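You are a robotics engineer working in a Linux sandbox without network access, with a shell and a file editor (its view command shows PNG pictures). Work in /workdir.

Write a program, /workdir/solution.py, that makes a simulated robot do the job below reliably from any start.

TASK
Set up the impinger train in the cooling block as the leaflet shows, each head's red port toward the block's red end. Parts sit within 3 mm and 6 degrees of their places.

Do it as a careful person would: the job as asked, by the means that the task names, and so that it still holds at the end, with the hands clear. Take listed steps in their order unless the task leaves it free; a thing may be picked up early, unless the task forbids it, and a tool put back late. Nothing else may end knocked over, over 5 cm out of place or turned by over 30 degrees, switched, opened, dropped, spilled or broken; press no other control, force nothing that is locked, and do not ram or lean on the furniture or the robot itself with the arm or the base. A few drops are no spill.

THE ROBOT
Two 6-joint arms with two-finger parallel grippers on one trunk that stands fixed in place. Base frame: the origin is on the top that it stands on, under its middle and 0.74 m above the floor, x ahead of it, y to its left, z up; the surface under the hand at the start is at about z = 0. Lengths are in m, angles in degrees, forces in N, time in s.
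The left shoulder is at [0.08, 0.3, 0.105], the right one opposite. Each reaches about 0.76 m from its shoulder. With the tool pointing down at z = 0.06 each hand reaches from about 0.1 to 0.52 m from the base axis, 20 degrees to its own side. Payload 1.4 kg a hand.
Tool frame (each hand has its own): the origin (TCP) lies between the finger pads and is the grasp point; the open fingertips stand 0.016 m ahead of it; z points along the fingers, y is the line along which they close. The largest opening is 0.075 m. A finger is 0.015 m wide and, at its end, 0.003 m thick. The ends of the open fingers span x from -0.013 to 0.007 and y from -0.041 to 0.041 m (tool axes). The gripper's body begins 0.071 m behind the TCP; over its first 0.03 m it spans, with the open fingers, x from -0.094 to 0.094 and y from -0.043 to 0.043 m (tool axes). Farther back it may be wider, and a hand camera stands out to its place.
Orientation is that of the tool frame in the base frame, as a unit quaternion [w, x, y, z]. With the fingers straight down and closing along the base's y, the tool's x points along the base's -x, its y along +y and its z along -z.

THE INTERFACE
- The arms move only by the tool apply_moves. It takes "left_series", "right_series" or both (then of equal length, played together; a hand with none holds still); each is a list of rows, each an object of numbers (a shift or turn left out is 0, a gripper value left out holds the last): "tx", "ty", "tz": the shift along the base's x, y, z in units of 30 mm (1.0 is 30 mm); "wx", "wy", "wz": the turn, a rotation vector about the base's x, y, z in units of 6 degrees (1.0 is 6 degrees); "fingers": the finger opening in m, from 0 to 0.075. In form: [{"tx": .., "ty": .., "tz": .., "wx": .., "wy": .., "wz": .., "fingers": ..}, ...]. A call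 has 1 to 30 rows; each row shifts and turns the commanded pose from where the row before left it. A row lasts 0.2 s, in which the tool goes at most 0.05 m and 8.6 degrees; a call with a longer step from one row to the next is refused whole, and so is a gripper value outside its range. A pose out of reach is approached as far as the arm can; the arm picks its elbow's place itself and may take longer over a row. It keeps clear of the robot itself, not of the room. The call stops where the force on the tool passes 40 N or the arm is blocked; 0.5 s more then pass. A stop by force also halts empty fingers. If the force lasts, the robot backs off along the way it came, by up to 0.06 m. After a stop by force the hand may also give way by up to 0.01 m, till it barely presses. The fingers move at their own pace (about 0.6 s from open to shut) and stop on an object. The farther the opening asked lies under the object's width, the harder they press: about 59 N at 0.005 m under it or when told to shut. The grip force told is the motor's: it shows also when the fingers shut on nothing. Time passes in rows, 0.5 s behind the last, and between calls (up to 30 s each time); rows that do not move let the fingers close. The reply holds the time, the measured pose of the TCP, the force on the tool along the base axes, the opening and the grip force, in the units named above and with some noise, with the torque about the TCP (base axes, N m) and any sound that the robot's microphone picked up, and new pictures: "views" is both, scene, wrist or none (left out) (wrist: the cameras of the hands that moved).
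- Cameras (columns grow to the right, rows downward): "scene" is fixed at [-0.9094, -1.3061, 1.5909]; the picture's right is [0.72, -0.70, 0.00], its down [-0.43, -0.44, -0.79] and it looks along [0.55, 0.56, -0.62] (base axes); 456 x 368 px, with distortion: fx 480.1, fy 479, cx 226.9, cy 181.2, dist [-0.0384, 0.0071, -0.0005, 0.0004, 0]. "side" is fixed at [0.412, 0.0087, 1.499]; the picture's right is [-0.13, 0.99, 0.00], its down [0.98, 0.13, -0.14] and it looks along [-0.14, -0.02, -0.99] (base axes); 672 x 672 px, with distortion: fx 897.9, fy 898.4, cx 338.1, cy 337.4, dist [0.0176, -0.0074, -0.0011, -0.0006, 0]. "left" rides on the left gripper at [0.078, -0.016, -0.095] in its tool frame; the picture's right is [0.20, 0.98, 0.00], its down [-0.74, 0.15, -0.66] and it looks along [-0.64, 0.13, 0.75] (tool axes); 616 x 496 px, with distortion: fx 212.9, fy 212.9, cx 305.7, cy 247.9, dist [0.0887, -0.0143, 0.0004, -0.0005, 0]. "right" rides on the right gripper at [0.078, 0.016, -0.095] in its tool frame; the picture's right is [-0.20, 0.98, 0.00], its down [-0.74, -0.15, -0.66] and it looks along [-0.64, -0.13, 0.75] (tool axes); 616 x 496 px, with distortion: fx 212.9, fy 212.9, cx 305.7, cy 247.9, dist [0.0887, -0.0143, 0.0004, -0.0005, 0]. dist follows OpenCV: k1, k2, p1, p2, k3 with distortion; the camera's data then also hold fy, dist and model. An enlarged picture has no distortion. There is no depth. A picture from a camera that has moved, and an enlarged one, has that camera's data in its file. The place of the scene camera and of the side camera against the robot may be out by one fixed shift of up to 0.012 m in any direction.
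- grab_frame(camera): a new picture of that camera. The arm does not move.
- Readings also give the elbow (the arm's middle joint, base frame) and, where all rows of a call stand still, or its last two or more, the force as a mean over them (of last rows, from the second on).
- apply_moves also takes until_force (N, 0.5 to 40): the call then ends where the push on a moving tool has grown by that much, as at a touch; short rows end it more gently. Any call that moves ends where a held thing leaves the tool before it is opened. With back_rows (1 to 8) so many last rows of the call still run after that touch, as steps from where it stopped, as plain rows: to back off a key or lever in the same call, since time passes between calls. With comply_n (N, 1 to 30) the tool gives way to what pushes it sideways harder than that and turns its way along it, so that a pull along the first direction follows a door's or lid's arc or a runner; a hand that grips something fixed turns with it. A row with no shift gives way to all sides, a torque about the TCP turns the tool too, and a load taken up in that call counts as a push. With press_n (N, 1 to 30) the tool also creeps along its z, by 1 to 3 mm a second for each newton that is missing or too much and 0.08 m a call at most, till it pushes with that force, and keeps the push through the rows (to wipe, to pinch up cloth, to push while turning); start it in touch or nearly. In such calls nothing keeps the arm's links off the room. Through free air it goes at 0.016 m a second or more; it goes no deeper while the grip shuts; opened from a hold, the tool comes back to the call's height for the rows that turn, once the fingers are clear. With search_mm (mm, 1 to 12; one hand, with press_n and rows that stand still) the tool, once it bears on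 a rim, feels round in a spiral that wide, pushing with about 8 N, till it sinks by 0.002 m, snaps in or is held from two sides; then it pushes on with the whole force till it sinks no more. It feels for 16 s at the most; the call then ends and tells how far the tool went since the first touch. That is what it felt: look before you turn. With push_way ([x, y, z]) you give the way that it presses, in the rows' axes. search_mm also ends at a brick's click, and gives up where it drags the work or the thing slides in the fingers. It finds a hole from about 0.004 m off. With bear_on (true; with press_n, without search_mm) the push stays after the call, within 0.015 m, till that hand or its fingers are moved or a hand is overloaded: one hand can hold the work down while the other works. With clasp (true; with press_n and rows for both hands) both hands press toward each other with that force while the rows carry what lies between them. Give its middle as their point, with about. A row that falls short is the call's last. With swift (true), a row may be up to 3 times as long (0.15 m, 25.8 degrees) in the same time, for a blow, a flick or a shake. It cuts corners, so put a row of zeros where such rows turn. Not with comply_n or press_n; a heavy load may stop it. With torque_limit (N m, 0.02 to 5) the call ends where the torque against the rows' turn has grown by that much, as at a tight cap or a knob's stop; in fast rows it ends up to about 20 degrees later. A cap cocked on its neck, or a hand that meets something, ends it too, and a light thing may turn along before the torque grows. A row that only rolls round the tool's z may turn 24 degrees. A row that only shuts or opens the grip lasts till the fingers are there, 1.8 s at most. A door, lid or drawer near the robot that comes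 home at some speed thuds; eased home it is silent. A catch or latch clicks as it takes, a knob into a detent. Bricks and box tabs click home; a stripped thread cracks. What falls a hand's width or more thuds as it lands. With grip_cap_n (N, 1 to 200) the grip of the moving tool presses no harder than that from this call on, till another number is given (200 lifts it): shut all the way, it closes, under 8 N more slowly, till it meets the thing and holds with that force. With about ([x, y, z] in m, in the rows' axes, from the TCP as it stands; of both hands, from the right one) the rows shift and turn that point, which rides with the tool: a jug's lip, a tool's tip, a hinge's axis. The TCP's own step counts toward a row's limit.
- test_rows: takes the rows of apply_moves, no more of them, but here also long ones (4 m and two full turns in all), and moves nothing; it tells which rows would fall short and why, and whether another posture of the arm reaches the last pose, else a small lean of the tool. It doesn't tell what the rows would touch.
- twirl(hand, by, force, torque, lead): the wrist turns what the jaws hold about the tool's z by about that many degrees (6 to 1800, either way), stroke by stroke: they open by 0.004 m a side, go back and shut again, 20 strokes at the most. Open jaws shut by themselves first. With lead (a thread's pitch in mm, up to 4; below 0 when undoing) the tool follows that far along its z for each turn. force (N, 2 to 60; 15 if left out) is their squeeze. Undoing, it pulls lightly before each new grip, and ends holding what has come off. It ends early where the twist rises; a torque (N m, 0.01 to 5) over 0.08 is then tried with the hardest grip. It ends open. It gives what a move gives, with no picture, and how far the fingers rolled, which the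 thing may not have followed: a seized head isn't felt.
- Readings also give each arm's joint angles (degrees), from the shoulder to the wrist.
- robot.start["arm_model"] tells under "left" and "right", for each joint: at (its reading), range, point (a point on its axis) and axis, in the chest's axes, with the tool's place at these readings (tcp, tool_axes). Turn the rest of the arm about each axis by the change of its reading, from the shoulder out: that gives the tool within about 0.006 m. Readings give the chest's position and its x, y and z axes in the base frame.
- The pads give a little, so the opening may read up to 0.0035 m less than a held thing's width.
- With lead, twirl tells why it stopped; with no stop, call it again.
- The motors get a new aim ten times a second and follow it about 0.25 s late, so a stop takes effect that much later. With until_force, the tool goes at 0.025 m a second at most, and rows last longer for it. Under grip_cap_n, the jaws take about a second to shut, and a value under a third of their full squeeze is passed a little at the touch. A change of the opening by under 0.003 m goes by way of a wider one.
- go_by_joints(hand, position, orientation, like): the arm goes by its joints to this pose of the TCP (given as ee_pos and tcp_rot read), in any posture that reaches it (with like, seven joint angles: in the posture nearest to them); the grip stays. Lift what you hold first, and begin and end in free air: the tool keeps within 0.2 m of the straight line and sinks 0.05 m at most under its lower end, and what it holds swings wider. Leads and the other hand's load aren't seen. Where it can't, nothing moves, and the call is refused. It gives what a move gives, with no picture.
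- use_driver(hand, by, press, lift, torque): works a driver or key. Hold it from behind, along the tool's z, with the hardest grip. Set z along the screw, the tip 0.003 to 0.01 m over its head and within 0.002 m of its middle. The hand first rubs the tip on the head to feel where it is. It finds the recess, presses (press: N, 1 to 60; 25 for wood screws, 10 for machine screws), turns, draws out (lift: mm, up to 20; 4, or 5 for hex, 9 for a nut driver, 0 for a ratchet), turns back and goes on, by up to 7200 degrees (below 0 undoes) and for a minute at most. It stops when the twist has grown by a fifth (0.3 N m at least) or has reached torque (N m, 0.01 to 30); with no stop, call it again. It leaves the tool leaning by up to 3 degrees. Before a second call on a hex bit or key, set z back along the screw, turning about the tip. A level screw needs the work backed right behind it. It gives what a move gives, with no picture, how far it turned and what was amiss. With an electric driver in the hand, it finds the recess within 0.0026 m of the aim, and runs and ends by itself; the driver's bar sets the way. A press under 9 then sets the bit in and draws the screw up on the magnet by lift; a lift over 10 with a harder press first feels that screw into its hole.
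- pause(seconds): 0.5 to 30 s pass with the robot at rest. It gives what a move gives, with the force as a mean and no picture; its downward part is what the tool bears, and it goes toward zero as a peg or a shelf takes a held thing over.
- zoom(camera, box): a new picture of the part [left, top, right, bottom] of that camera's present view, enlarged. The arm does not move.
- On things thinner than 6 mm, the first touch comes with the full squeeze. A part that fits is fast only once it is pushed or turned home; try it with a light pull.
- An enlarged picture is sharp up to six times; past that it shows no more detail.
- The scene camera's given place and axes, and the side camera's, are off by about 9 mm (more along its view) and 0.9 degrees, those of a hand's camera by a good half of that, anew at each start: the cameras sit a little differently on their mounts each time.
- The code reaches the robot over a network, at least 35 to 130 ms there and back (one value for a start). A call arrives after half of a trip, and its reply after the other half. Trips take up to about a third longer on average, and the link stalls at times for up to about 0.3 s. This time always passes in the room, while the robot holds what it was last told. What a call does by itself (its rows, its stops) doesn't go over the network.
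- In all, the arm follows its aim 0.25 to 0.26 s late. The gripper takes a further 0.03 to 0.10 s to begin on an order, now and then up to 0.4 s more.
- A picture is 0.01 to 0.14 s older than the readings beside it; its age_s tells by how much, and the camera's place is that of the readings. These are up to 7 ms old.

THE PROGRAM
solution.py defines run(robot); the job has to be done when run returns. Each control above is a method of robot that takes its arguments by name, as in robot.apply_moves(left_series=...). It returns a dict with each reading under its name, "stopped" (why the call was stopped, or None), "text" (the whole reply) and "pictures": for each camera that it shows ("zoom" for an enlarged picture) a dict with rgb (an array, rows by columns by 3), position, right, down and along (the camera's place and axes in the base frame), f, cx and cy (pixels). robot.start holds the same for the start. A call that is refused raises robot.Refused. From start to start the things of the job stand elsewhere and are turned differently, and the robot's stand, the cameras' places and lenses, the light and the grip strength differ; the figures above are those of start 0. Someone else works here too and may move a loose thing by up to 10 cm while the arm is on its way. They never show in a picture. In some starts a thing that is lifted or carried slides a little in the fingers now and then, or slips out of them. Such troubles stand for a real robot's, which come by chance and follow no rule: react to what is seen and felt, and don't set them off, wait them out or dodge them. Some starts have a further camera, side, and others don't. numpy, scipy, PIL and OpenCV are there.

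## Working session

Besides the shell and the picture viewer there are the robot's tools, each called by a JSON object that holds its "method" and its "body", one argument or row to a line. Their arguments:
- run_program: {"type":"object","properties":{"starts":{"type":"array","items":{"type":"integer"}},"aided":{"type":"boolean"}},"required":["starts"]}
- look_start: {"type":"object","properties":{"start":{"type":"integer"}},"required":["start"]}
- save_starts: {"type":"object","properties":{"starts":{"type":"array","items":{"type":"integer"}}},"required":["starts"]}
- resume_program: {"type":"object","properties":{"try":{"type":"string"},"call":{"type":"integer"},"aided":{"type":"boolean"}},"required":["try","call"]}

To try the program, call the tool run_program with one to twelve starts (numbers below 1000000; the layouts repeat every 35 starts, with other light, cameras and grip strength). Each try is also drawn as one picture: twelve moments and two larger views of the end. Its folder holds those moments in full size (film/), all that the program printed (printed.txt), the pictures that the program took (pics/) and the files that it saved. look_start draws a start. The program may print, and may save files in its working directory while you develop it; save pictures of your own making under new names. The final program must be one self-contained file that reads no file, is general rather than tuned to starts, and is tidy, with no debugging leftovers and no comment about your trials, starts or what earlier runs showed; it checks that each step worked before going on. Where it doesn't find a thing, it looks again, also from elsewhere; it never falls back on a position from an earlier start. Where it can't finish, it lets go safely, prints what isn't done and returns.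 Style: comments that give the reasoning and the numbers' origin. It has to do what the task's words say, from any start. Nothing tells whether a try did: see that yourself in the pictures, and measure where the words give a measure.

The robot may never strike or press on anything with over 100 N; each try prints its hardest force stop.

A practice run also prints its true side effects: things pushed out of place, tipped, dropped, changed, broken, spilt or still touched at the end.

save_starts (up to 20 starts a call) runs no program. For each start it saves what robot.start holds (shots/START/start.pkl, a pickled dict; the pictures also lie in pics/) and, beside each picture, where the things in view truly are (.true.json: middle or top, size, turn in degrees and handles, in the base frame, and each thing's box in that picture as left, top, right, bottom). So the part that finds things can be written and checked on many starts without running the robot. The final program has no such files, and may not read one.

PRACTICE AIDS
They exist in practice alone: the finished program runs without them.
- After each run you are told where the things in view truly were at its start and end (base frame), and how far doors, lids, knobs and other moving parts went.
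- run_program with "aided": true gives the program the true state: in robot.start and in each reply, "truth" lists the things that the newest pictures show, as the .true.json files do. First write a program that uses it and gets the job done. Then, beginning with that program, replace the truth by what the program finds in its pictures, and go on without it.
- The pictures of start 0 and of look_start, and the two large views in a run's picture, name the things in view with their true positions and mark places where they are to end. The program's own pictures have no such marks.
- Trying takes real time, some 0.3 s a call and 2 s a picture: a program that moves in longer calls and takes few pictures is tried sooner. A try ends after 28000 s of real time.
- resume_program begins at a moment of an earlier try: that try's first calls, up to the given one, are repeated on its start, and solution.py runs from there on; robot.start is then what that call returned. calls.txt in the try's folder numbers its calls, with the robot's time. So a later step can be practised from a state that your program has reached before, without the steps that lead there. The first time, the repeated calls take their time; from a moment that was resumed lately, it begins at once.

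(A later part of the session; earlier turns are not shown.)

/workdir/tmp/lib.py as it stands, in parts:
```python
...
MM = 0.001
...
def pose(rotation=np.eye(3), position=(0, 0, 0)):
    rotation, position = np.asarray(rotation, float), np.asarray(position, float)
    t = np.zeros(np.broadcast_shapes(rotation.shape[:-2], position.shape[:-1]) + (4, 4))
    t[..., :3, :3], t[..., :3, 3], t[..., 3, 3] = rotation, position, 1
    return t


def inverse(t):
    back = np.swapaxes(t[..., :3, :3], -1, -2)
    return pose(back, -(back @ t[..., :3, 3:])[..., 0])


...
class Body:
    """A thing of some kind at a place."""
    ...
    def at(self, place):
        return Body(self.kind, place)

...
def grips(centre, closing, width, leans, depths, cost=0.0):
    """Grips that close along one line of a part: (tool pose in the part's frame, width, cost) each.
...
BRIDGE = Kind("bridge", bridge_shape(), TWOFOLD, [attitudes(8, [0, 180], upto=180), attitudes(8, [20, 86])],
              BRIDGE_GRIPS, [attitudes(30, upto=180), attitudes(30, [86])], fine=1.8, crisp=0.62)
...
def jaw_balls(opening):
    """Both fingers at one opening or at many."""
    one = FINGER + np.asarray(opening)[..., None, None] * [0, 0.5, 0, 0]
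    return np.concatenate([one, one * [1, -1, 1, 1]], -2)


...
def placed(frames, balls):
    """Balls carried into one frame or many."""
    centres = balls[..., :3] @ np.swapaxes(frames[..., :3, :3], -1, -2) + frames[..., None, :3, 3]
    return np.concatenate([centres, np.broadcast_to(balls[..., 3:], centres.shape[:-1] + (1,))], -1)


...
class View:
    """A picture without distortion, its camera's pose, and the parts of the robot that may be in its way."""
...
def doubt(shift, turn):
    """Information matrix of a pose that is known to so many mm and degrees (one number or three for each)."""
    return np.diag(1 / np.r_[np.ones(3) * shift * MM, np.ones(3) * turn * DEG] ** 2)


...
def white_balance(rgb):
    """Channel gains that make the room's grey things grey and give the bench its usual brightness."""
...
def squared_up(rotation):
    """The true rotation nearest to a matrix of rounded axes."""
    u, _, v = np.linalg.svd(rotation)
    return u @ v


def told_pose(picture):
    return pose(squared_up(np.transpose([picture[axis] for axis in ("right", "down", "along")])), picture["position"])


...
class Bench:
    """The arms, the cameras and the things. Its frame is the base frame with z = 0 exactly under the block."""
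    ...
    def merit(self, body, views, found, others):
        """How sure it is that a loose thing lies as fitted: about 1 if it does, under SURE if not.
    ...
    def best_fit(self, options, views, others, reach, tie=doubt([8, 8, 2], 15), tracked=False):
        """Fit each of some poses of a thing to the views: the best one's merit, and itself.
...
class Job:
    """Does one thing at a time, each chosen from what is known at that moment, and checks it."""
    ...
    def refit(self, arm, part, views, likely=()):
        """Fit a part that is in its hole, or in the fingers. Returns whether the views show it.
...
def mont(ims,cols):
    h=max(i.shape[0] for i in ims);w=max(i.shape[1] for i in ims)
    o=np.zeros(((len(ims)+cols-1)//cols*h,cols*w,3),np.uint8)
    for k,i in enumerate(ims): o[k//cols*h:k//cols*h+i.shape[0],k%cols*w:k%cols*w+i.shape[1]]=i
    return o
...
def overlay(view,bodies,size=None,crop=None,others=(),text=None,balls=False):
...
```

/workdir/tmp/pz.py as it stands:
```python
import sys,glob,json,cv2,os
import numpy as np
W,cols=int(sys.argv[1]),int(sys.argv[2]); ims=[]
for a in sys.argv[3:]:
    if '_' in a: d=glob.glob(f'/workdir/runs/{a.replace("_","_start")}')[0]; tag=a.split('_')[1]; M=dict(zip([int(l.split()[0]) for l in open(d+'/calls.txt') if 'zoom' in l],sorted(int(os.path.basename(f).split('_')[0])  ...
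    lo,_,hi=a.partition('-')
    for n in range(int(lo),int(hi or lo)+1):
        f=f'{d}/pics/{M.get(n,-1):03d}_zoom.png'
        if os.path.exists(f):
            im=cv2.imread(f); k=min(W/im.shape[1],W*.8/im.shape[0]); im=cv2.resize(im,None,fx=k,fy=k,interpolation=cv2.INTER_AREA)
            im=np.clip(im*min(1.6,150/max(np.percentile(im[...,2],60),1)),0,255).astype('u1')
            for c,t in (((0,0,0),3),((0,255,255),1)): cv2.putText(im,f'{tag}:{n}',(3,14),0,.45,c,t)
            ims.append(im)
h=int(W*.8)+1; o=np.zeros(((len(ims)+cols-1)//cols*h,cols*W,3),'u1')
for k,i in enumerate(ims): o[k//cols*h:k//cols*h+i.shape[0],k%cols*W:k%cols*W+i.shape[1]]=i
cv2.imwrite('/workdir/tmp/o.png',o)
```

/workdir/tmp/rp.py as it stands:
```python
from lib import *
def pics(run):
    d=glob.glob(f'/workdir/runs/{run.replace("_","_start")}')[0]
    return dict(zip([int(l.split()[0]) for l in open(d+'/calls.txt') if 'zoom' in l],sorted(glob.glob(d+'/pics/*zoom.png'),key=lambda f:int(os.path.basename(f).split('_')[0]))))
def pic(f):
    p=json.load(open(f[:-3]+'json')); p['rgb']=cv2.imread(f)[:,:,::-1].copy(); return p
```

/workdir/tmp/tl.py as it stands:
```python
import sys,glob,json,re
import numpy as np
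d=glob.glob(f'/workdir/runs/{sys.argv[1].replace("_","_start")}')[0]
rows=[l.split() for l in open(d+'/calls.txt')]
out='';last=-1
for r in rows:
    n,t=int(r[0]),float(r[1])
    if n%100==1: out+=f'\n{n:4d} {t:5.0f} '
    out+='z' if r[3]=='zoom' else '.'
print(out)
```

View /workdir/tmp/o.png

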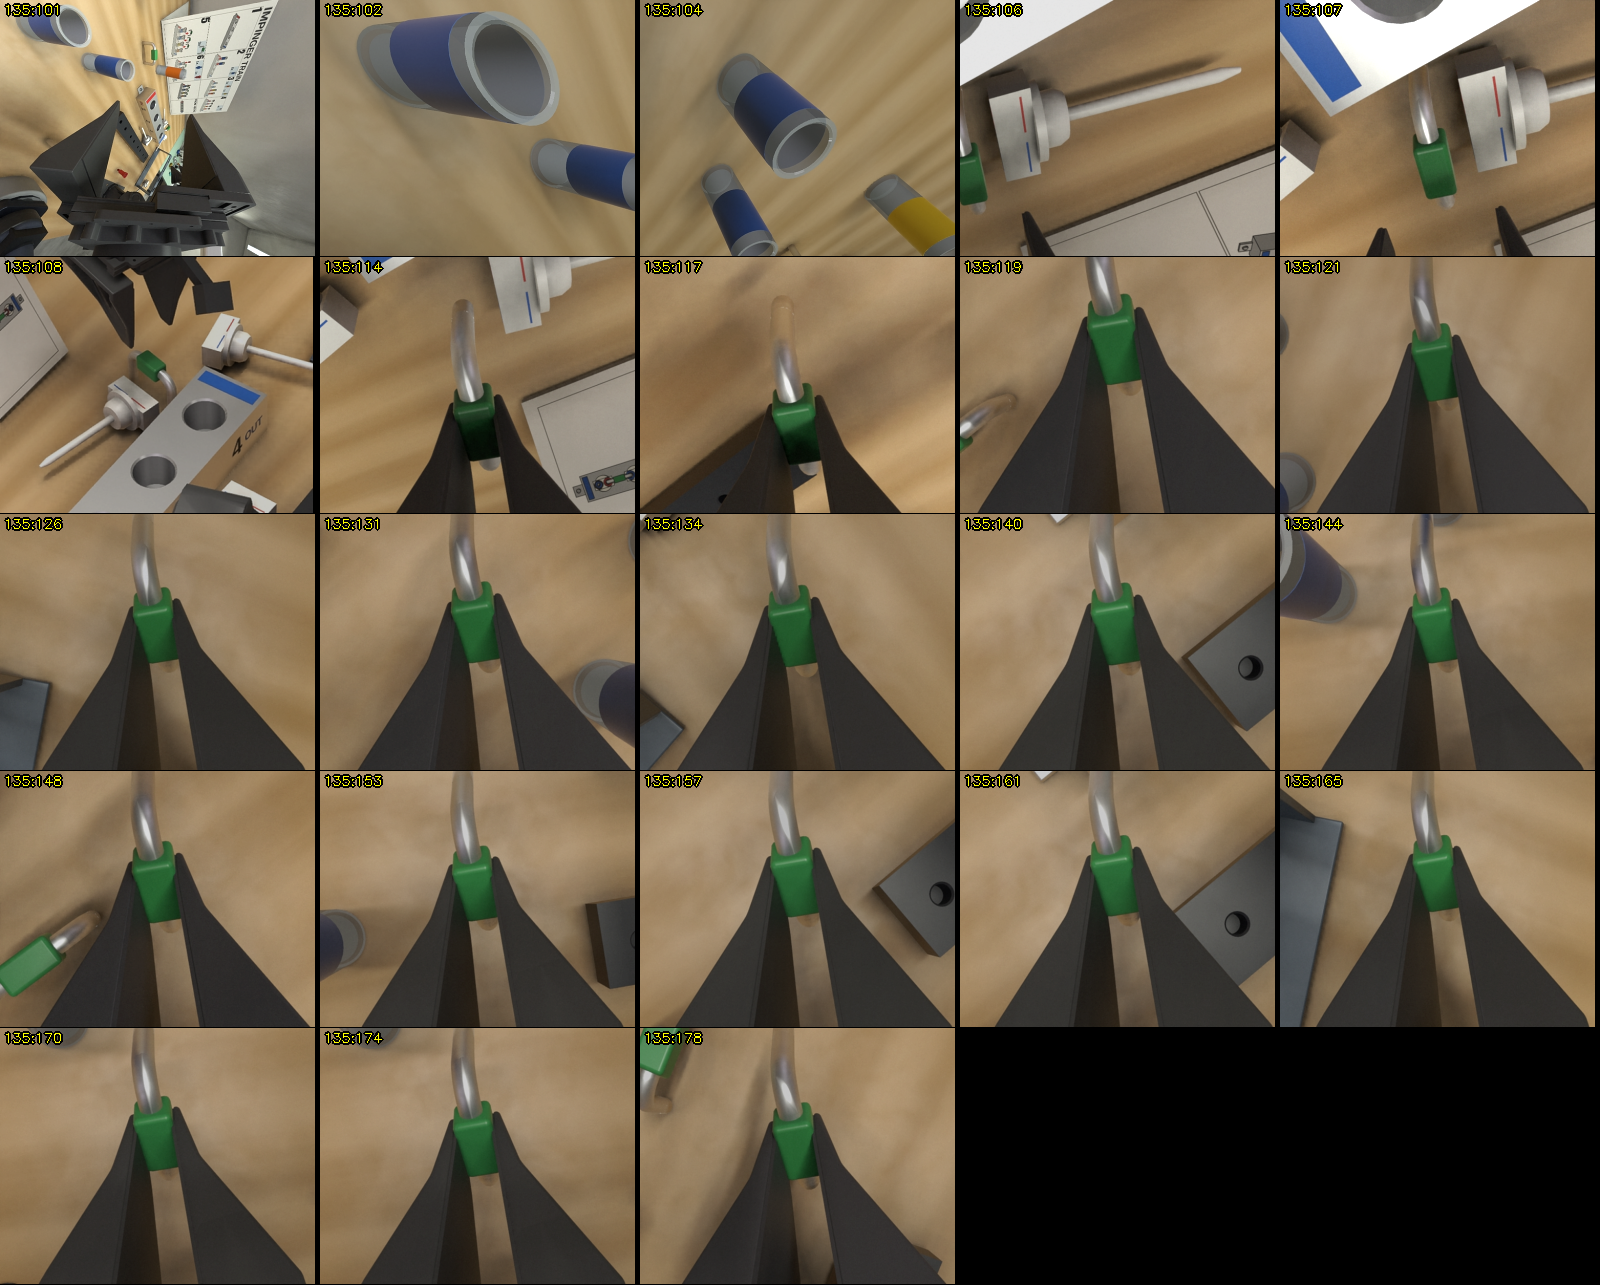

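```bash
cd /workdir; python3 tmp/pz.py 400 4 030_126 440-475; tail -32 runs/030_start126/calls.txt | tr '\n' ';'; grep -n "def travel" -A32 src/60_bench.py | grep -v "NOTE("; sed -n 1,58p src/70_plan.py
```

```text
444 675.2 s zoom;445 681.6 s apply_moves;446 685.2 s apply_moves;447 685.3 s zoom;448 685.4 s zoom;449 686.6 s apply_moves;450 687.4 s apply_moves;451 688.7 s apply_moves;452 689.5 s apply_moves;453 691.0 s apply_moves;454 697.6 s apply_moves;455 699.4 s apply_moves;456 700.2 s apply_moves;457 701.0 s apply_moves;458 702.0 s apply_moves;459 703.8 s apply_moves;460 703.8 s zoom;461 709.7 s apply_moves;462 709.8 s zoom;463 709.9 s zoom;464 710.0 s zoom;465 713.0 s apply_moves;466 714.3 s apply_moves;467 715.1 s apply_moves;468 715.9 s apply_moves;469 716.8 s apply_moves;470 719.0 s apply_moves;471 719.1 s zoom;472 727.0 s apply_moves;473 729.2 s apply_moves;474 734.1 s apply_moves;475 736.4 s apply_moves;86:    def travel(self, arm, goal, opening=None):
87-        """Bring an arm to a posture by a free route, and its empty fingers to an opening."""
88-        for tries in range(4):
89-            if not differ(arm.tool, arm.chain.tool(goal), 12 * MM, 3 * DEG) and (tries or opening is None):
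90-                return
91-            route = self.room(arm).route(goal, opening or arm.opening, self.rng)
92-            if route is None:
93-                raise Trouble(f"there is no free way for the {arm.side} arm")
94-            self.go(arm, route, opening)
95-        raise Trouble(f"the {arm.side} arm does not get there")
96-
97-    def take_vantage(self, arm, points, near, far, subjects=(), helping=False):
98-        """Move a hand's camera to where it sees the points.
99-
100-        That is from a side that it has not seen them from or, when it helps
101-        the other hand at its work, from square to that hand's camera.
102-        Random postures are rated by how well they frame the points; only the
103-        best few are checked for room and for a free line of sight.
104-        """
105-        camera, middle, room = self.camera_of(arm), points.mean(0), self.room(arm, other_parked=not helping)
106-        bearing = np.arctan2(*(middle - arm.chain.foot)[1::-1])
107-        q = self.rng.uniform([-60, -35, 40, -10, -55, -105], [60, 55, 135, 82, 55, 105], (12000, 6)) * DEG
108-        q[:, 0] += np.clip(bearing, -1.2, 1.2)
109-        q[0] = arm.q
110-        tools = arm.chain.tool(q)
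111-        places = tools @ arm.mount
112-        local = (points[::1 + len(points) // 12] - places[:, None, :3, 3]) @ places[:, :3, :3]
113-        across, down = (local[..., k] / np.maximum(local[..., 2], 1e-3) for k in (0, 1))
114-        sight = places[:, :3, 3] - middle
115-        # The fingers fill the picture from a fifth of the focal length above its middle downward.
116-        good = ((np.abs(across) < 1.15) & (down > -0.95) & (down < -0.2)).mean(1)
117-        good *= (norm(sight) > near) & (norm(sight) < 2 * far) & (tools[:, 2, 3] > 0.05)
118-        good *= unit(sight)[:, 2] > 0.5 - 0.2 * helping  # from 30 degrees up; from lower to see under the other hand


# ---------------------------------------------------------------------------
# Choosing grips. A cost of 0 is comfortable; 1 weighs as much as having to
# put the part down on the way and to take it again.
# ---------------------------------------------------------------------------

PLAY, LEAST_PLAY = 5 * MM, 3 * MM  # between a part and each finger, before taking it and after leaving it
HOVER = 14 * MM  # over a mouth, before the part has been measured against it
# Where no plain grip has room, the hand may come a little shallower, to one side or askew; the part gives way.
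SKEWS = np.array([pose(position=[-x * MM, 0, -z * MM]) @ about_pads(axis_rot(0, a * DEG) @ axis_rot(1, b * DEG))
                  for x, z, a, b in itertools.product((0, 3), (0, 3), (0, 15, -15), (0, 7.5))])
SKEW_COSTS = np.array([*map(sum, itertools.product((0, 1.2), (0, 1.2), (0, 1.2, 1.2), (0, 0.1)))])
Hold = collections.namedtuple("Hold", "cost arm place tool width opening way_out")


def straight_up(height):
    return np.outer(np.linspace(min(height, 36 * MM) / 3, height, 4), [0, 0, 1, 0])[None]


def ways_out(room, body, choosy):
    """Ways (four points each, see Chain.moved) to lift a loose part: the freest few, or all that will do."""
    if clearance(placed(body.pose, body.shape.balls), room.obstacles).min() < -7 * MM:  # it sticks in a hole
        return straight_up(60 * MM)
    around_it = turns(30)[:, None, :, 0] * np.array([[0], [30], [60], [90]]) + EZ * np.array([[12], [18], [30], [60]])
    ways = np.r_[straight_up(60 * MM)[..., :3], around_it * MM]
    ways = ways if choosy else np.r_[ways, ways[:, [0, 1, 1, 1]]]
    now, room = room.for_load(body.kind, body.pose), room.for_load(body.kind, shifted(body.pose, ways))
    # Straight up is preferred; a way that scrapes or does not come free is ruled out.
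    worth = np.minimum(room, 12 * MM).sum(1) + 8 * MM * (np.arange(len(ways)) == 0)
    worth -= (room.min(1) < min(now - 1.5 * MM, 0)) | (room[:, -1] < 3 * MM)
    leans = np.clip(room / (3 * body.shape.radius), 0, 12 * DEG)  # a lean may use two thirds of the room
    count = min((worth > worth.max() - 4 * MM).sum(), 3) if choosy else (worth > worth.max() - 0.5).sum()
    return np.dstack([ways, leans])[np.argsort(-worth)[:count]]


@functools.cache
def skew_costs(kind):
    """What each skew adds to each grip's cost. The open fingers must pass the part, and the pads still meet it."""
    costs, pad = np.tile(SKEW_COSTS[:, None], len(kind.grips)), FINGER_FACE[FINGER_FACE[:, 2] > -3 * MM]
    for k, side in itertools.product(range(len(kind.grips)), (EY, -EY)):
        shut = pad + side * kind.widths[k] / 2
        gaps = kind.shape.distance(apply(kind.grips[k], shut))
        touched = placed(inverse(SKEWS[1:]), np.insert(shut[gaps < gaps.min() + 0.2 * MM], 3, 0, 1))
        opened = np.insert(FINGER_FACE[::7] + side * (kind.widths[k] / 2 + PLAY - 2.5 * MM), 3, 0, 1)
        skewed = placed(kind.grips[k] @ SKEWS[1:], opened).reshape(-1, 4)
        room = kind.shape.distance(skewed[:, :3]).reshape(len(touched), -1)
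        costs[1:, k] += np.where((room.min(1) > 0) & (touched[..., 2].min(1) < 14 * MM), 0, np.inf)
    return costs


def sees_mouth(arm, tools, mouth):
    """Whether a mouth is within the picture of the hand's camera, which ends 46 degrees above its middle."""
    local = inverse(tools @ arm.mount) @ np.r_[mouth, 1]
    return -local[..., 1] < 0.9 * local[..., 2]


class Holds:
```

View /workdir/tmp/o.png

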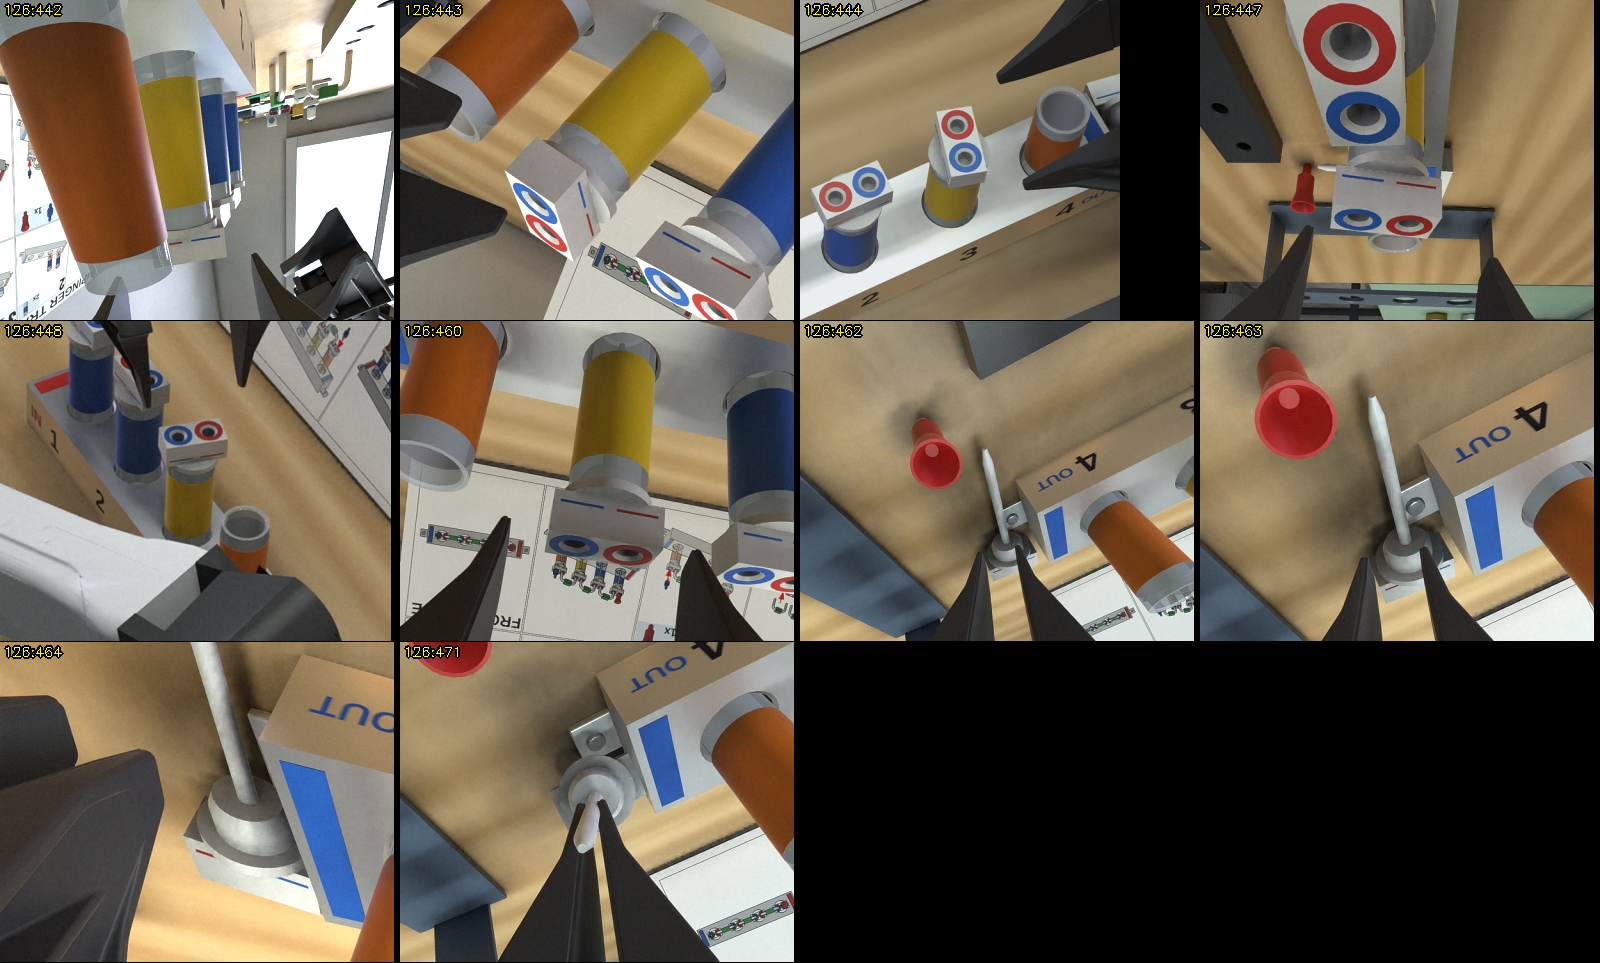

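```bash
cd /workdir/tmp; cat > t47.py <<'E'
import os; os.environ['OPENBLAS_NUM_THREADS']='1'
from rp import *
import types
P=pics('030_135'); d='/workdir/runs/030_start135/pics/'
gains=white_balance(cv2.imread(d+'000_right.png')[:,:,::-1].copy())
way=-1
right, along = [0.2029 * way, 0.9792, 0], [-0.6430, 0.1333 * way, 0.7542]
mount = pose(squared_up(np.c_[right, np.cross(along, right), along]),[0.0779, -0.0161 * way, -0.0949])
bench=types.SimpleNamespace(rng=np.random.default_rng(0),others=lambda *a:[])
bench.best_fit=lambda *a,**k:Bench.best_fit(bench,*a,**k)
bench.merit=lambda *a,**k:Bench.merit(bench,*a,**k)
job=types.SimpleNamespace(bench=bench)
import lib; lib.NOTE=lambda *a:None; lib.SHOW=lambda *a:''
def get(call):
    p=pic(P[call]); view=View(cv2.transform(p['rgb'],np.diag(gains)),p['f'],(p['cx'],p['cy']),told_pose(p))
    tool=view.pose@inverse(mount); view.screens=placed(tool,jaw_balls(11*MM)); view.name=str(call); return view,tool
view,tool=get(114)
G=BRIDGE.grips[np.isclose(BRIDGE.widths,13*MM)]
C=[c for c in tool@np.array([inverse(g) for g in G]) if c[2,2]>.9]
r=sorted([bench.best_fit([Body(BRIDGE,c)],[view],[],5*MM,doubt(3,5),tracked=True) for c in C],key=lambda r:-r[0])
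grip=inverse(r[0][1].pose)@tool; print([round(x[0],2) for x in r]); ims=[overlay(view,[r[0][1]],400,None,[],'114')]
for seed in range(3):
  part=Body(BRIDGE,pose()); arm=types.SimpleNamespace(load=part,grip=grip,width=13*MM)
  for call in (117,119,121):
    view,arm.tool=get(call); part.pose=arm.tool@inverse(arm.grip); before=part.pose
    out=[]; lib.NOTE=lambda *a:out.append(a[1:4])
    print(call,'stay %.2f'%bench.best_fit([part.at(part.pose)],[view],[],5*MM,doubt(3,5),tracked=True)[0],Job.refit(job,arm,part,[view]),out)
    ims.append(overlay(view,[part],400,None,[],str(call)))
cv2.imwrite('o2.png',mont(ims,4))
E
timeout 300 python3 t47.py; for s in 029_111 030_124 030_128; do python3 tl.py $s | tail -3; done; grep -n "def merit" -A26 ../src/60_bench.py; grep -n "def support" -A12 ../src/40_fit.py; grep -n "class Trouble" -A22 ../src/*.py | cut -d- -f3-; grep -n "def on_bench" -A8 ../src/30_things.py; grep -n "DOWN =" ../src/*.py
```

```text
[np.float64(0.82), np.float64(0.82), np.float64(0.81), np.float64(0.81), np.float64(0.79), np.float64(0.77), np.float64(0.75), np.float64(0.71), np.float64(0.54), np.float64(0.53), np.float64(0.5), np.float64(0.37)]
117 stay 0.58 True [(16, np.float64(0.6972894586190426), array([-26.98,  -1.96, -17.77,   4.45, -41.05,  -1.96]))]
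119 stay 0.90 True [(1, np.float64(0.9163138129409527), array([ 4.03,  0.25, -0.54, -0.14,  3.94,  0.45]))]
121 stay 0.93 True [(1, np.float64(0.8993882227011807), array([-4.56, -0.47,  3.35,  0.08, -2.38, -0.16]))]
117 stay 0.58 True [(16, np.float64(0.6972894586190426), array([-26.98,  -1.96, -17.77,   4.45, -41.05,  -1.96]))]
119 stay 0.90 True [(1, np.float64(0.9163138129409527), array([ 4.03,  0.25, -0.54, -0.14,  3.94,  0.45]))]
121 stay 0.93 True [(1, np.float64(0.8993882227011807), array([-4.56, -0.47,  3.35,  0.08, -2.38, -0.16]))]
117 stay 0.58 True [(16, np.float64(0.6972894586190426), array([-26.98,  -1.96, -17.77,   4.45, -41.05,  -1.96]))]
119 stay 0.90 True [(1, np.float64(0.9163138129409527), array([ 4.03,  0.25, -0.54, -0.14,  3.94,  0.45]))]
121 stay 0.93 True [(1, np.float64(0.8993882227011807), array([-4.56, -0.47,  3.35,  0.08, -2.38, -0.16]))]
 501   770 .......z.z.......zzz.....zzz...zz.........zz.zz........z.zzz......zzz.....zzz.zz.......z.zzz....zzz.
 601   906 .....zzz..zzz.........z.zzz....zz.....zz..zz.......z..zzz.....zzz......zzz..zz.........zz.z.z...zz..
 701  1055 .....z.z......z.zz.....z..zzzz.......zzz......zzzzzzzzzzzzzzzzzzzzzzzzzzzzzz...
 601   977 .........z.zzz...zz......zz..zz.....z.z......z.zz.....z..zzz....zzz..zzz.....zzz.zz.......z...zzz...
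 701  1109 ..zzz.....zzz..zz.........zz.z..z........z.z......z.z.......z.zzzz....zzz......zzz...zz.zz.zzzzzzzzz
 801  1250 zzzzzzzzzzz.
 501   782 ....zzz......zzz...zz...........zz.zz.........z.zzzz.....zzz......zzz.zz.....z.z.......z...zz.......
 601   918 ..z.zzzz....zzz......zz..zzz.........z..zzzz.....zzz......zzz..zz......z..zzz....zzz......zz..zz....
 701  1052 ....zz..z.zzzz.z..zz.........z...zzzz......zzz......zzz...zzz.zzzzz.zzz.zzzzzzzzz.zzzzzz..
281:    def merit(self, body, views, found, others):
282-        """How sure it is that a loose thing lies as fitted: about 1 if it does, under SURE if not.
283-
284-        Edges and colours speak for it. It speaks against it if little of it is in sight, if it is sunk
285-        into something or floats, or if it is a thing that is known already.
286-        """
287-        if any(other.kind is body.kind and norm(other.middle - body.middle) < 0.3 * body.shape.radius
288-               and other.pose[:3, 2] @ body.pose[:3, 2] > 0.8 for other in others):
289-            return 0.0
290-        share, amount = support(found, body)
291-        balls = placed(body.pose, body.shape.balls)
292-        solid = [other for other in others if other.kind not in (RACK, BLOCK, *BOTTLES)]
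293-        sunk = (np.minimum(clearance(balls, solid), balls[:, 2] + 5 * MM) < -5 * MM).mean()
294-        floats = np.minimum(clearance(balls, others), balls[:, 2]).min()
295-        return (share / body.kind.crisp * (0.3 + 0.7 * colour_match(body, views, others))
296-                * ramp(amount, 0.1, 0.55) * ramp(sunk, 0.3, 0.1) * (1 - 0.3 * ramp(floats, 8 * MM, 16 * MM)))
297-
298-    def best_fit(self, options, views, others, reach, tie=doubt([8, 8, 2], 15), tracked=False):
299-        """Fit each of some poses of a thing to the views: the best one's merit, and itself.
300-
301-        For a thing that is being tracked, and so is known to be about there, only its edges count.
302-        """
303-        places, results = [view.pose for view in views], [(0.0, None)]
304-        for body in options:
305-            loose = tie if body.kind in PARTS else doubt([20, 20, 1], [0.2, 0.2, 10])  # a fixture stands level
306-            found = fit([body], views, {view: doubt(3, 0.1) for view in views[1:]} | {body: loose}, others, reach)
307-            share, amount = support(found, body)
217:def support(found, body):
218-    """The share of the body's visible edge points that have an edge, and how much of it the best view shows."""
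219-    own = [edges for edges in found if edges.body is body]
220-    if not own:
221-        return 0.0, 0.0
222-    return (float(np.concatenate([edges.agreement() for edges in own]).mean()),
223-            max(edges.count / edges.possible for edges in own))
../src/50_arm.py:7:class Trouble(Exception):
    """A step did not work. The job goes on from what can be seen afterwards."""
    blame = 2.5  # added to the cost of the grip that was being tried


class Surprise(Trouble):
    """A thing is not as it was believed to be, which is hardly the fault of the grip."""
    blame = 0.5


class DeadEnd(Trouble):
    """No way on was found."""


def squared_up(rotation):
    """The true rotation nearest to a matrix of rounded axes."""
    u, _, v = np.linalg.svd(rotation)
    return u @ v


def told_pose(picture):
    return pose(squared_up(np.transpose([picture[axis] for axis in ("right", "down", "along")])), picture["position"])

162:    def on_bench(self, groups):
163-        """Poses with these rotations in which the thing touches z = 0."""
164-        rotations = np.concatenate([np.zeros((0, 3, 3)), *groups])
165-        return pose(rotations, -(rotations @ self.shape.corners.T)[:, 2].min(1)[:, None] * EZ)
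166-
167-
168-class Step:
169-    """One step of the leaflet. The train is the block followed by the parts that are set up so far."""
170-
../src/10_geom.py:139:    DOWN = np.diag([-1.0, 1, -1])
```

View /workdir/tmp/o2.png

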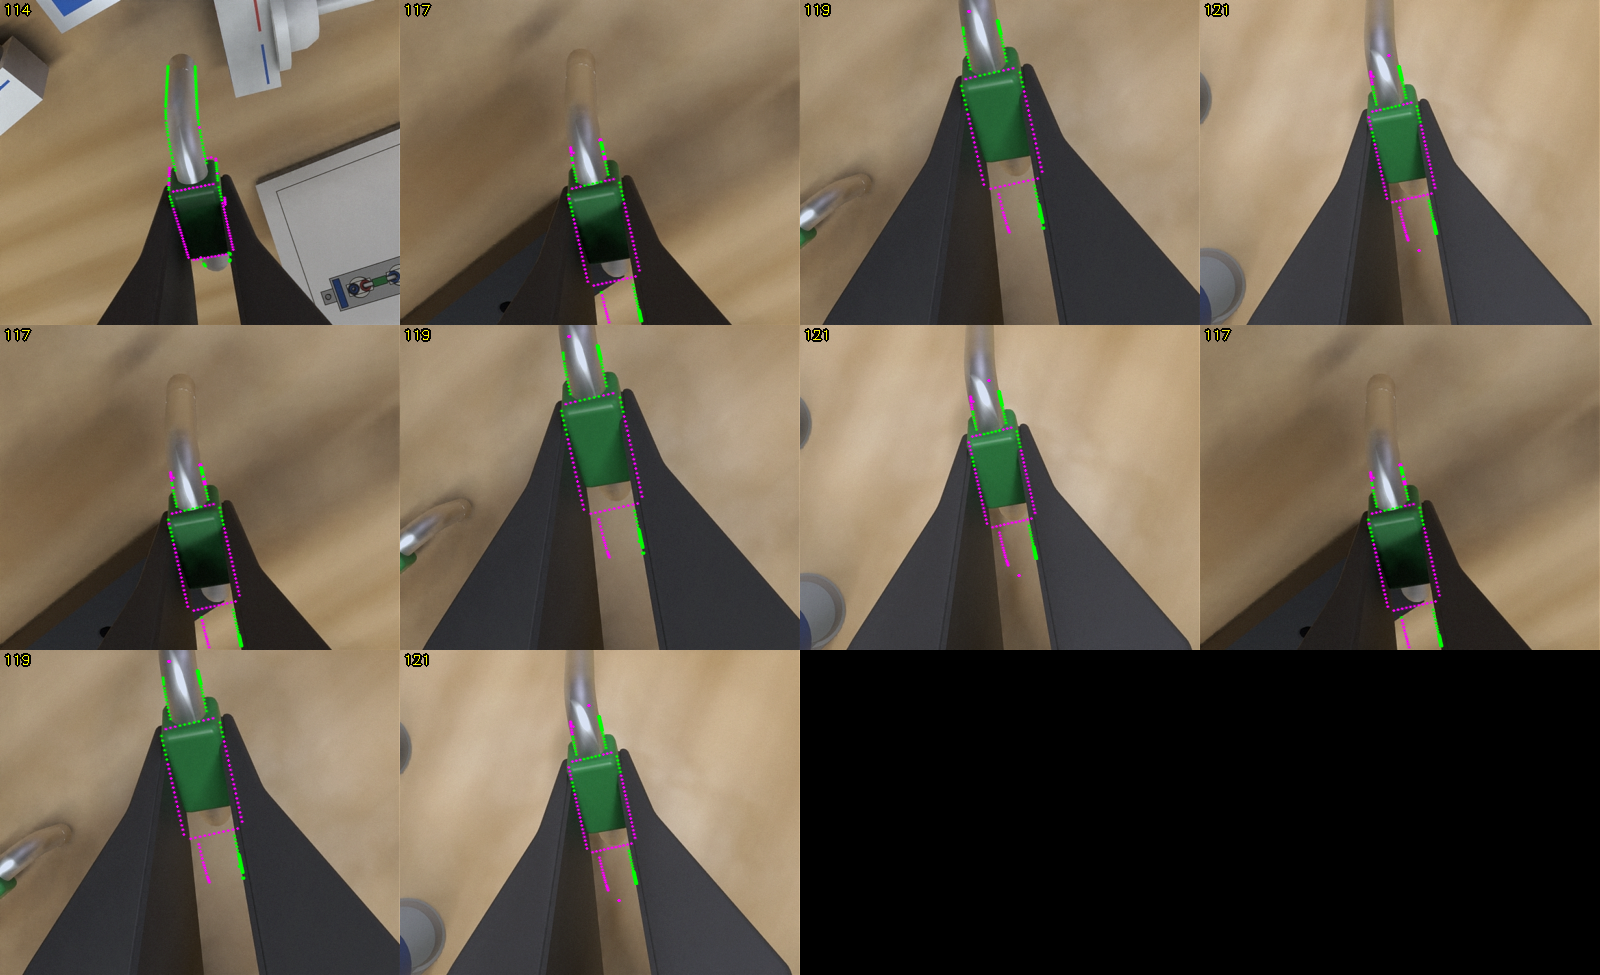

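```bash
cd /workdir; python3 tmp/pz.py 300 5 029_111 691-722 030_124 728-762 030_128 704-732
```

```text
(no output)
```

View /workdir/tmp/o.png

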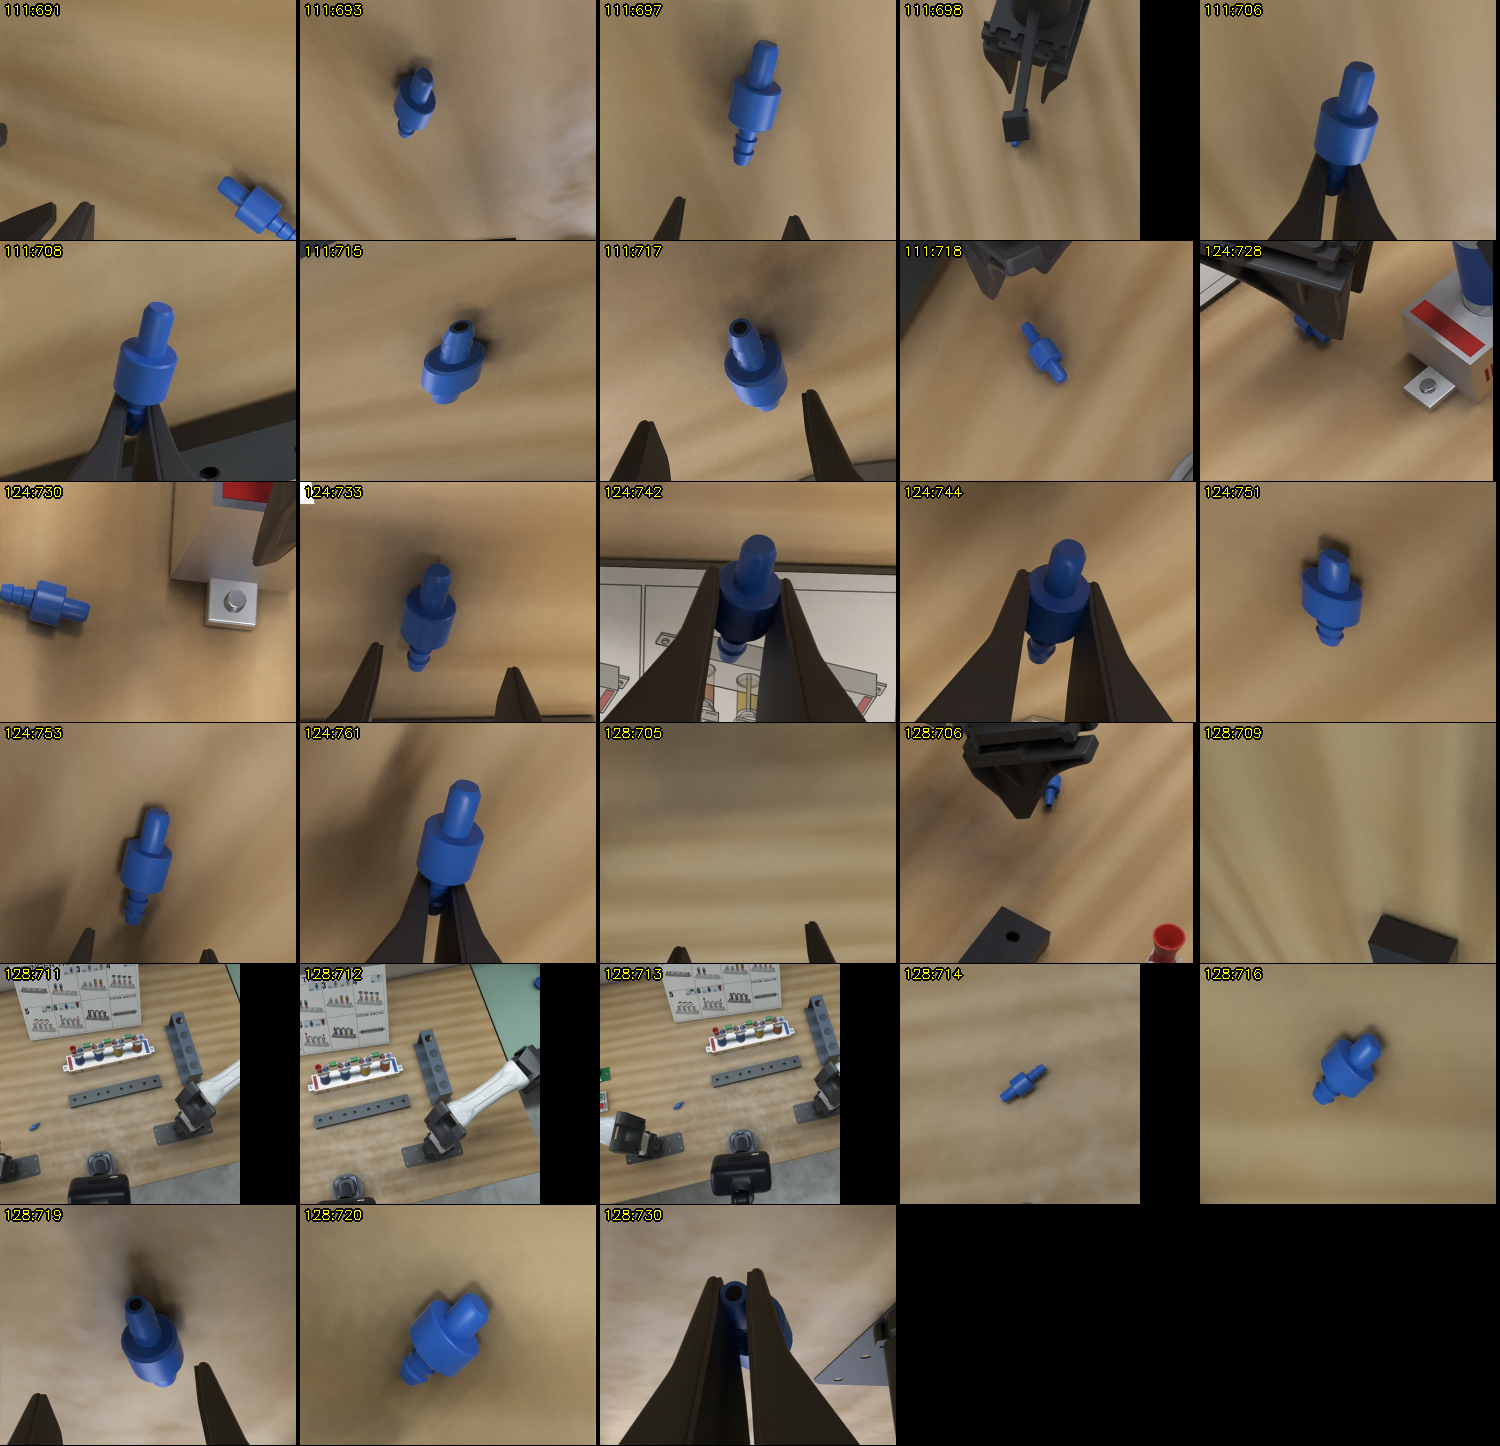

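```bash
cd /workdir; diff -r src tmp/src_bak8 && echo src-unchanged; cmp solution.py tmp/solution_029.py && echo sol-029; ls runs | tail -2; grep -n "^TIP\|^FINGER\|^BACK_OFF\|^WIDE_OPEN\|^FAR" src/*.py; grep -n "def revisit" -A24 src/60_bench.py | grep -v "NOTE("; cat tmp/t33.py | head -60
```

```text
src-unchanged
sol-029
030_start137
030_start138
src/10_geom.py:128:BACK_OFF = 40 * MM  # this far back, the fingertips are clear of any part
src/30_things.py:114:FINGER_FACE = MM * np.array([[x, 0, z] for z in np.arange(17.5, -50, -2)
src/35_body.py:7:WIDE_OPEN = 75 * MM
src/35_body.py:35:FINGER = finger_balls()
src/35_body.py:36:FINGERS = Kind("fingers", finger_outline(), ONE_WAY, [])
src/55_room.py:7:FAR = 25 * MM  # clearances are not told apart beyond this
380:    def revisit(self, body):
381-        """Measure a part anew. If it is not there, it counts as missing from now on."""
382-        if not self.inspect(body):
383-            self.things.remove(body)
384-
385-    def confirm(self, fixture):
386-        """Like inspect(), for the rack and the stand."""
387-        for arm in self.nearest_arms(fixture.middle) * 2:
388-            if self.take_vantage(arm, fixture.corners, 0.25, 0.45, [fixture]):
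389-                view = self.camera_of(arm).look(around(fixture.corners, 25 * MM))
390-                options = [fixture.at(fixture.pose @ pose(position=EX * by * MM)) for by in (0, -15, 15)]
391-                merit, seen = self.best_fit(options, [view], self.others(fixture), 14 * MM) if view else (0, None)
393-                if merit > SURE:
394-                    fixture.pose = seen.pose
395-                    return True
396-        return False
397-
398-    def examine(self, kind, camera, spot):
399-        """Look at a spot for a thing of this kind. Returns it and the view if it is worth a close look, or None."""
400-        view = self.look_round(camera, kind, spot)
401-        if view is None:
402-            return None
403-        merit, body = self.make_out(kind, [view], spot, self.things)
# offline dry run of the executive: kinematic robot, perfect perception
from fake import *
class Fake2(Fake):
    def apply_moves(s,**kw):
        r=Fake.apply_moves(s,**kw)
        for side,w in s.stop.items(): r[side+'_width']=s.now[side+'_width']=max(w,r[side+'_width'])
        DEV['last']=r; s.rows+=max(len(v) for v in kw.values() if isinstance(v,list)); return r
class Dry(Job):
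    def look_again(s,*a): pass
    def find_load(s,*a): pass
    def check(s,*a): return True
    def measure(s,arm,part,step):
        if not arm.load: part.pose=pose(part.pose[:3,:3],step.seat(s.train)[:3,3])
    def close_on(s,body,hold,tool): hold.arm.robot.stop[hold.arm.side]=hold.width-.001; Job.close_on(s,body,hold,tool)
    def let_go(s,arm,o): arm.robot.stop.pop(arm.side,0); Job.let_go(s,arm,o)
    def take(s,body,h):
        a=h.arm; c=s.bench.room(a,s.bench.others(body)).for_arm(a.chain.solve(h.tool[None])[0],h.opening)[0][0]
        s.log.append('%s%s%d(%.1f%s)'%({'b':'U' if body.kind is BRIDGE else 'B','y':'B','o':'B','h':'H','n':'Z' if body.kind is NOZZLE else 'N'}[body.kind.name[0]],a.side[0],round(h.width/MM),h.cost,' c%.0f'%(c/MM) if c<.005 else ''))
        Job.take(s,body,h)
    def put_down(s,h): Job.put_down(s,h); s.log.append('v')
    def insert(s,h,step): Job.insert(s,h,step); s.log.append('#%d%s'%(len(s.train)-1,'(%.1f)'%h.cost if h.cost>2 else ''))
    def turn(s,head,h): Job.turn(s,head,h); s.log.append('T')
    def go_on(s):
        if time.time()-s.t0>300 or len(s.log)>75: raise OutOfTime()
        try: Job.go_on(s)
        except Trouble as t: s.log.append('['+str(t)[:40]+']'); raise
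def setup(run):
    s=int(run.split('start')[1]); r=Fake2(s%35); r.stop={}; r.rows=0; DEV['dir']='/tmp/dry%d'%os.getpid(); os.makedirs(DEV['dir'],exist_ok=True)
    j=Dry(r); b=j.bench; j.log=[]
    b.things=unpack(records(f'../runs/{run}/states.pkl')[0]['things'] if os.path.exists(f'../runs/{run}/states.pkl') else pickle.load(open(f'../runs/{run}/things.pkl','rb'))[0])
    b.block=next(t for t in b.things if t.kind is BLOCK)
    for t in b.things:
        if t.kind is RACK and t.middle[0]<.1: t.pose=shifted(b.block.pose,[-.13,0,0])
        if t.kind in PARTS: t.pose=shifted(t.pose,EZ*max(0,-t.corners[:,2].min()))
        if t.kind in BOTTLES and t.pose[2,3]>.03: t.pose[2,3]=0
    b.search=lambda *a:0; b.inspect=lambda *a:True; j.planner=Planner(b); j.train=j.planner.train
    for a in b.arms: a.follow([a.parked],.075)
    b.survey(1); j.unfound=len(b.missing()); j.t0=time.time(); return j
def dry(run,quiet=False):
    j=setup(run)
    try: j.carry_on()
    except (Trouble,OutOfTime): pass
    pickle.dump((pack(j.bench.things),[j.bench.things.index(t) for t in j.train]),open('stuck_%s.pkl'%run.split('start')[1],'wb'))
    print(run,'OK' if j.finished else 'FAIL','%.0fs'%(time.time()-j.t0),' '.join(j.log),flush=True); return j
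RUNS={int(r.split('start')[1]):r for r in open('dry.sh').read().split('"')[1].split()}
def stuck(n):
    j=setup(RUNS[n]); th,tr=pickle.load(open('stuck_%d.pkl'%n,'rb')); b=j.bench; b.things=unpack(th); j.train[:]=[b.things[k] for k in tr]; b.block=j.train[0]; return j
if __name__=='__main__':
    for run in sys.argv[1:]: dry(run)
```

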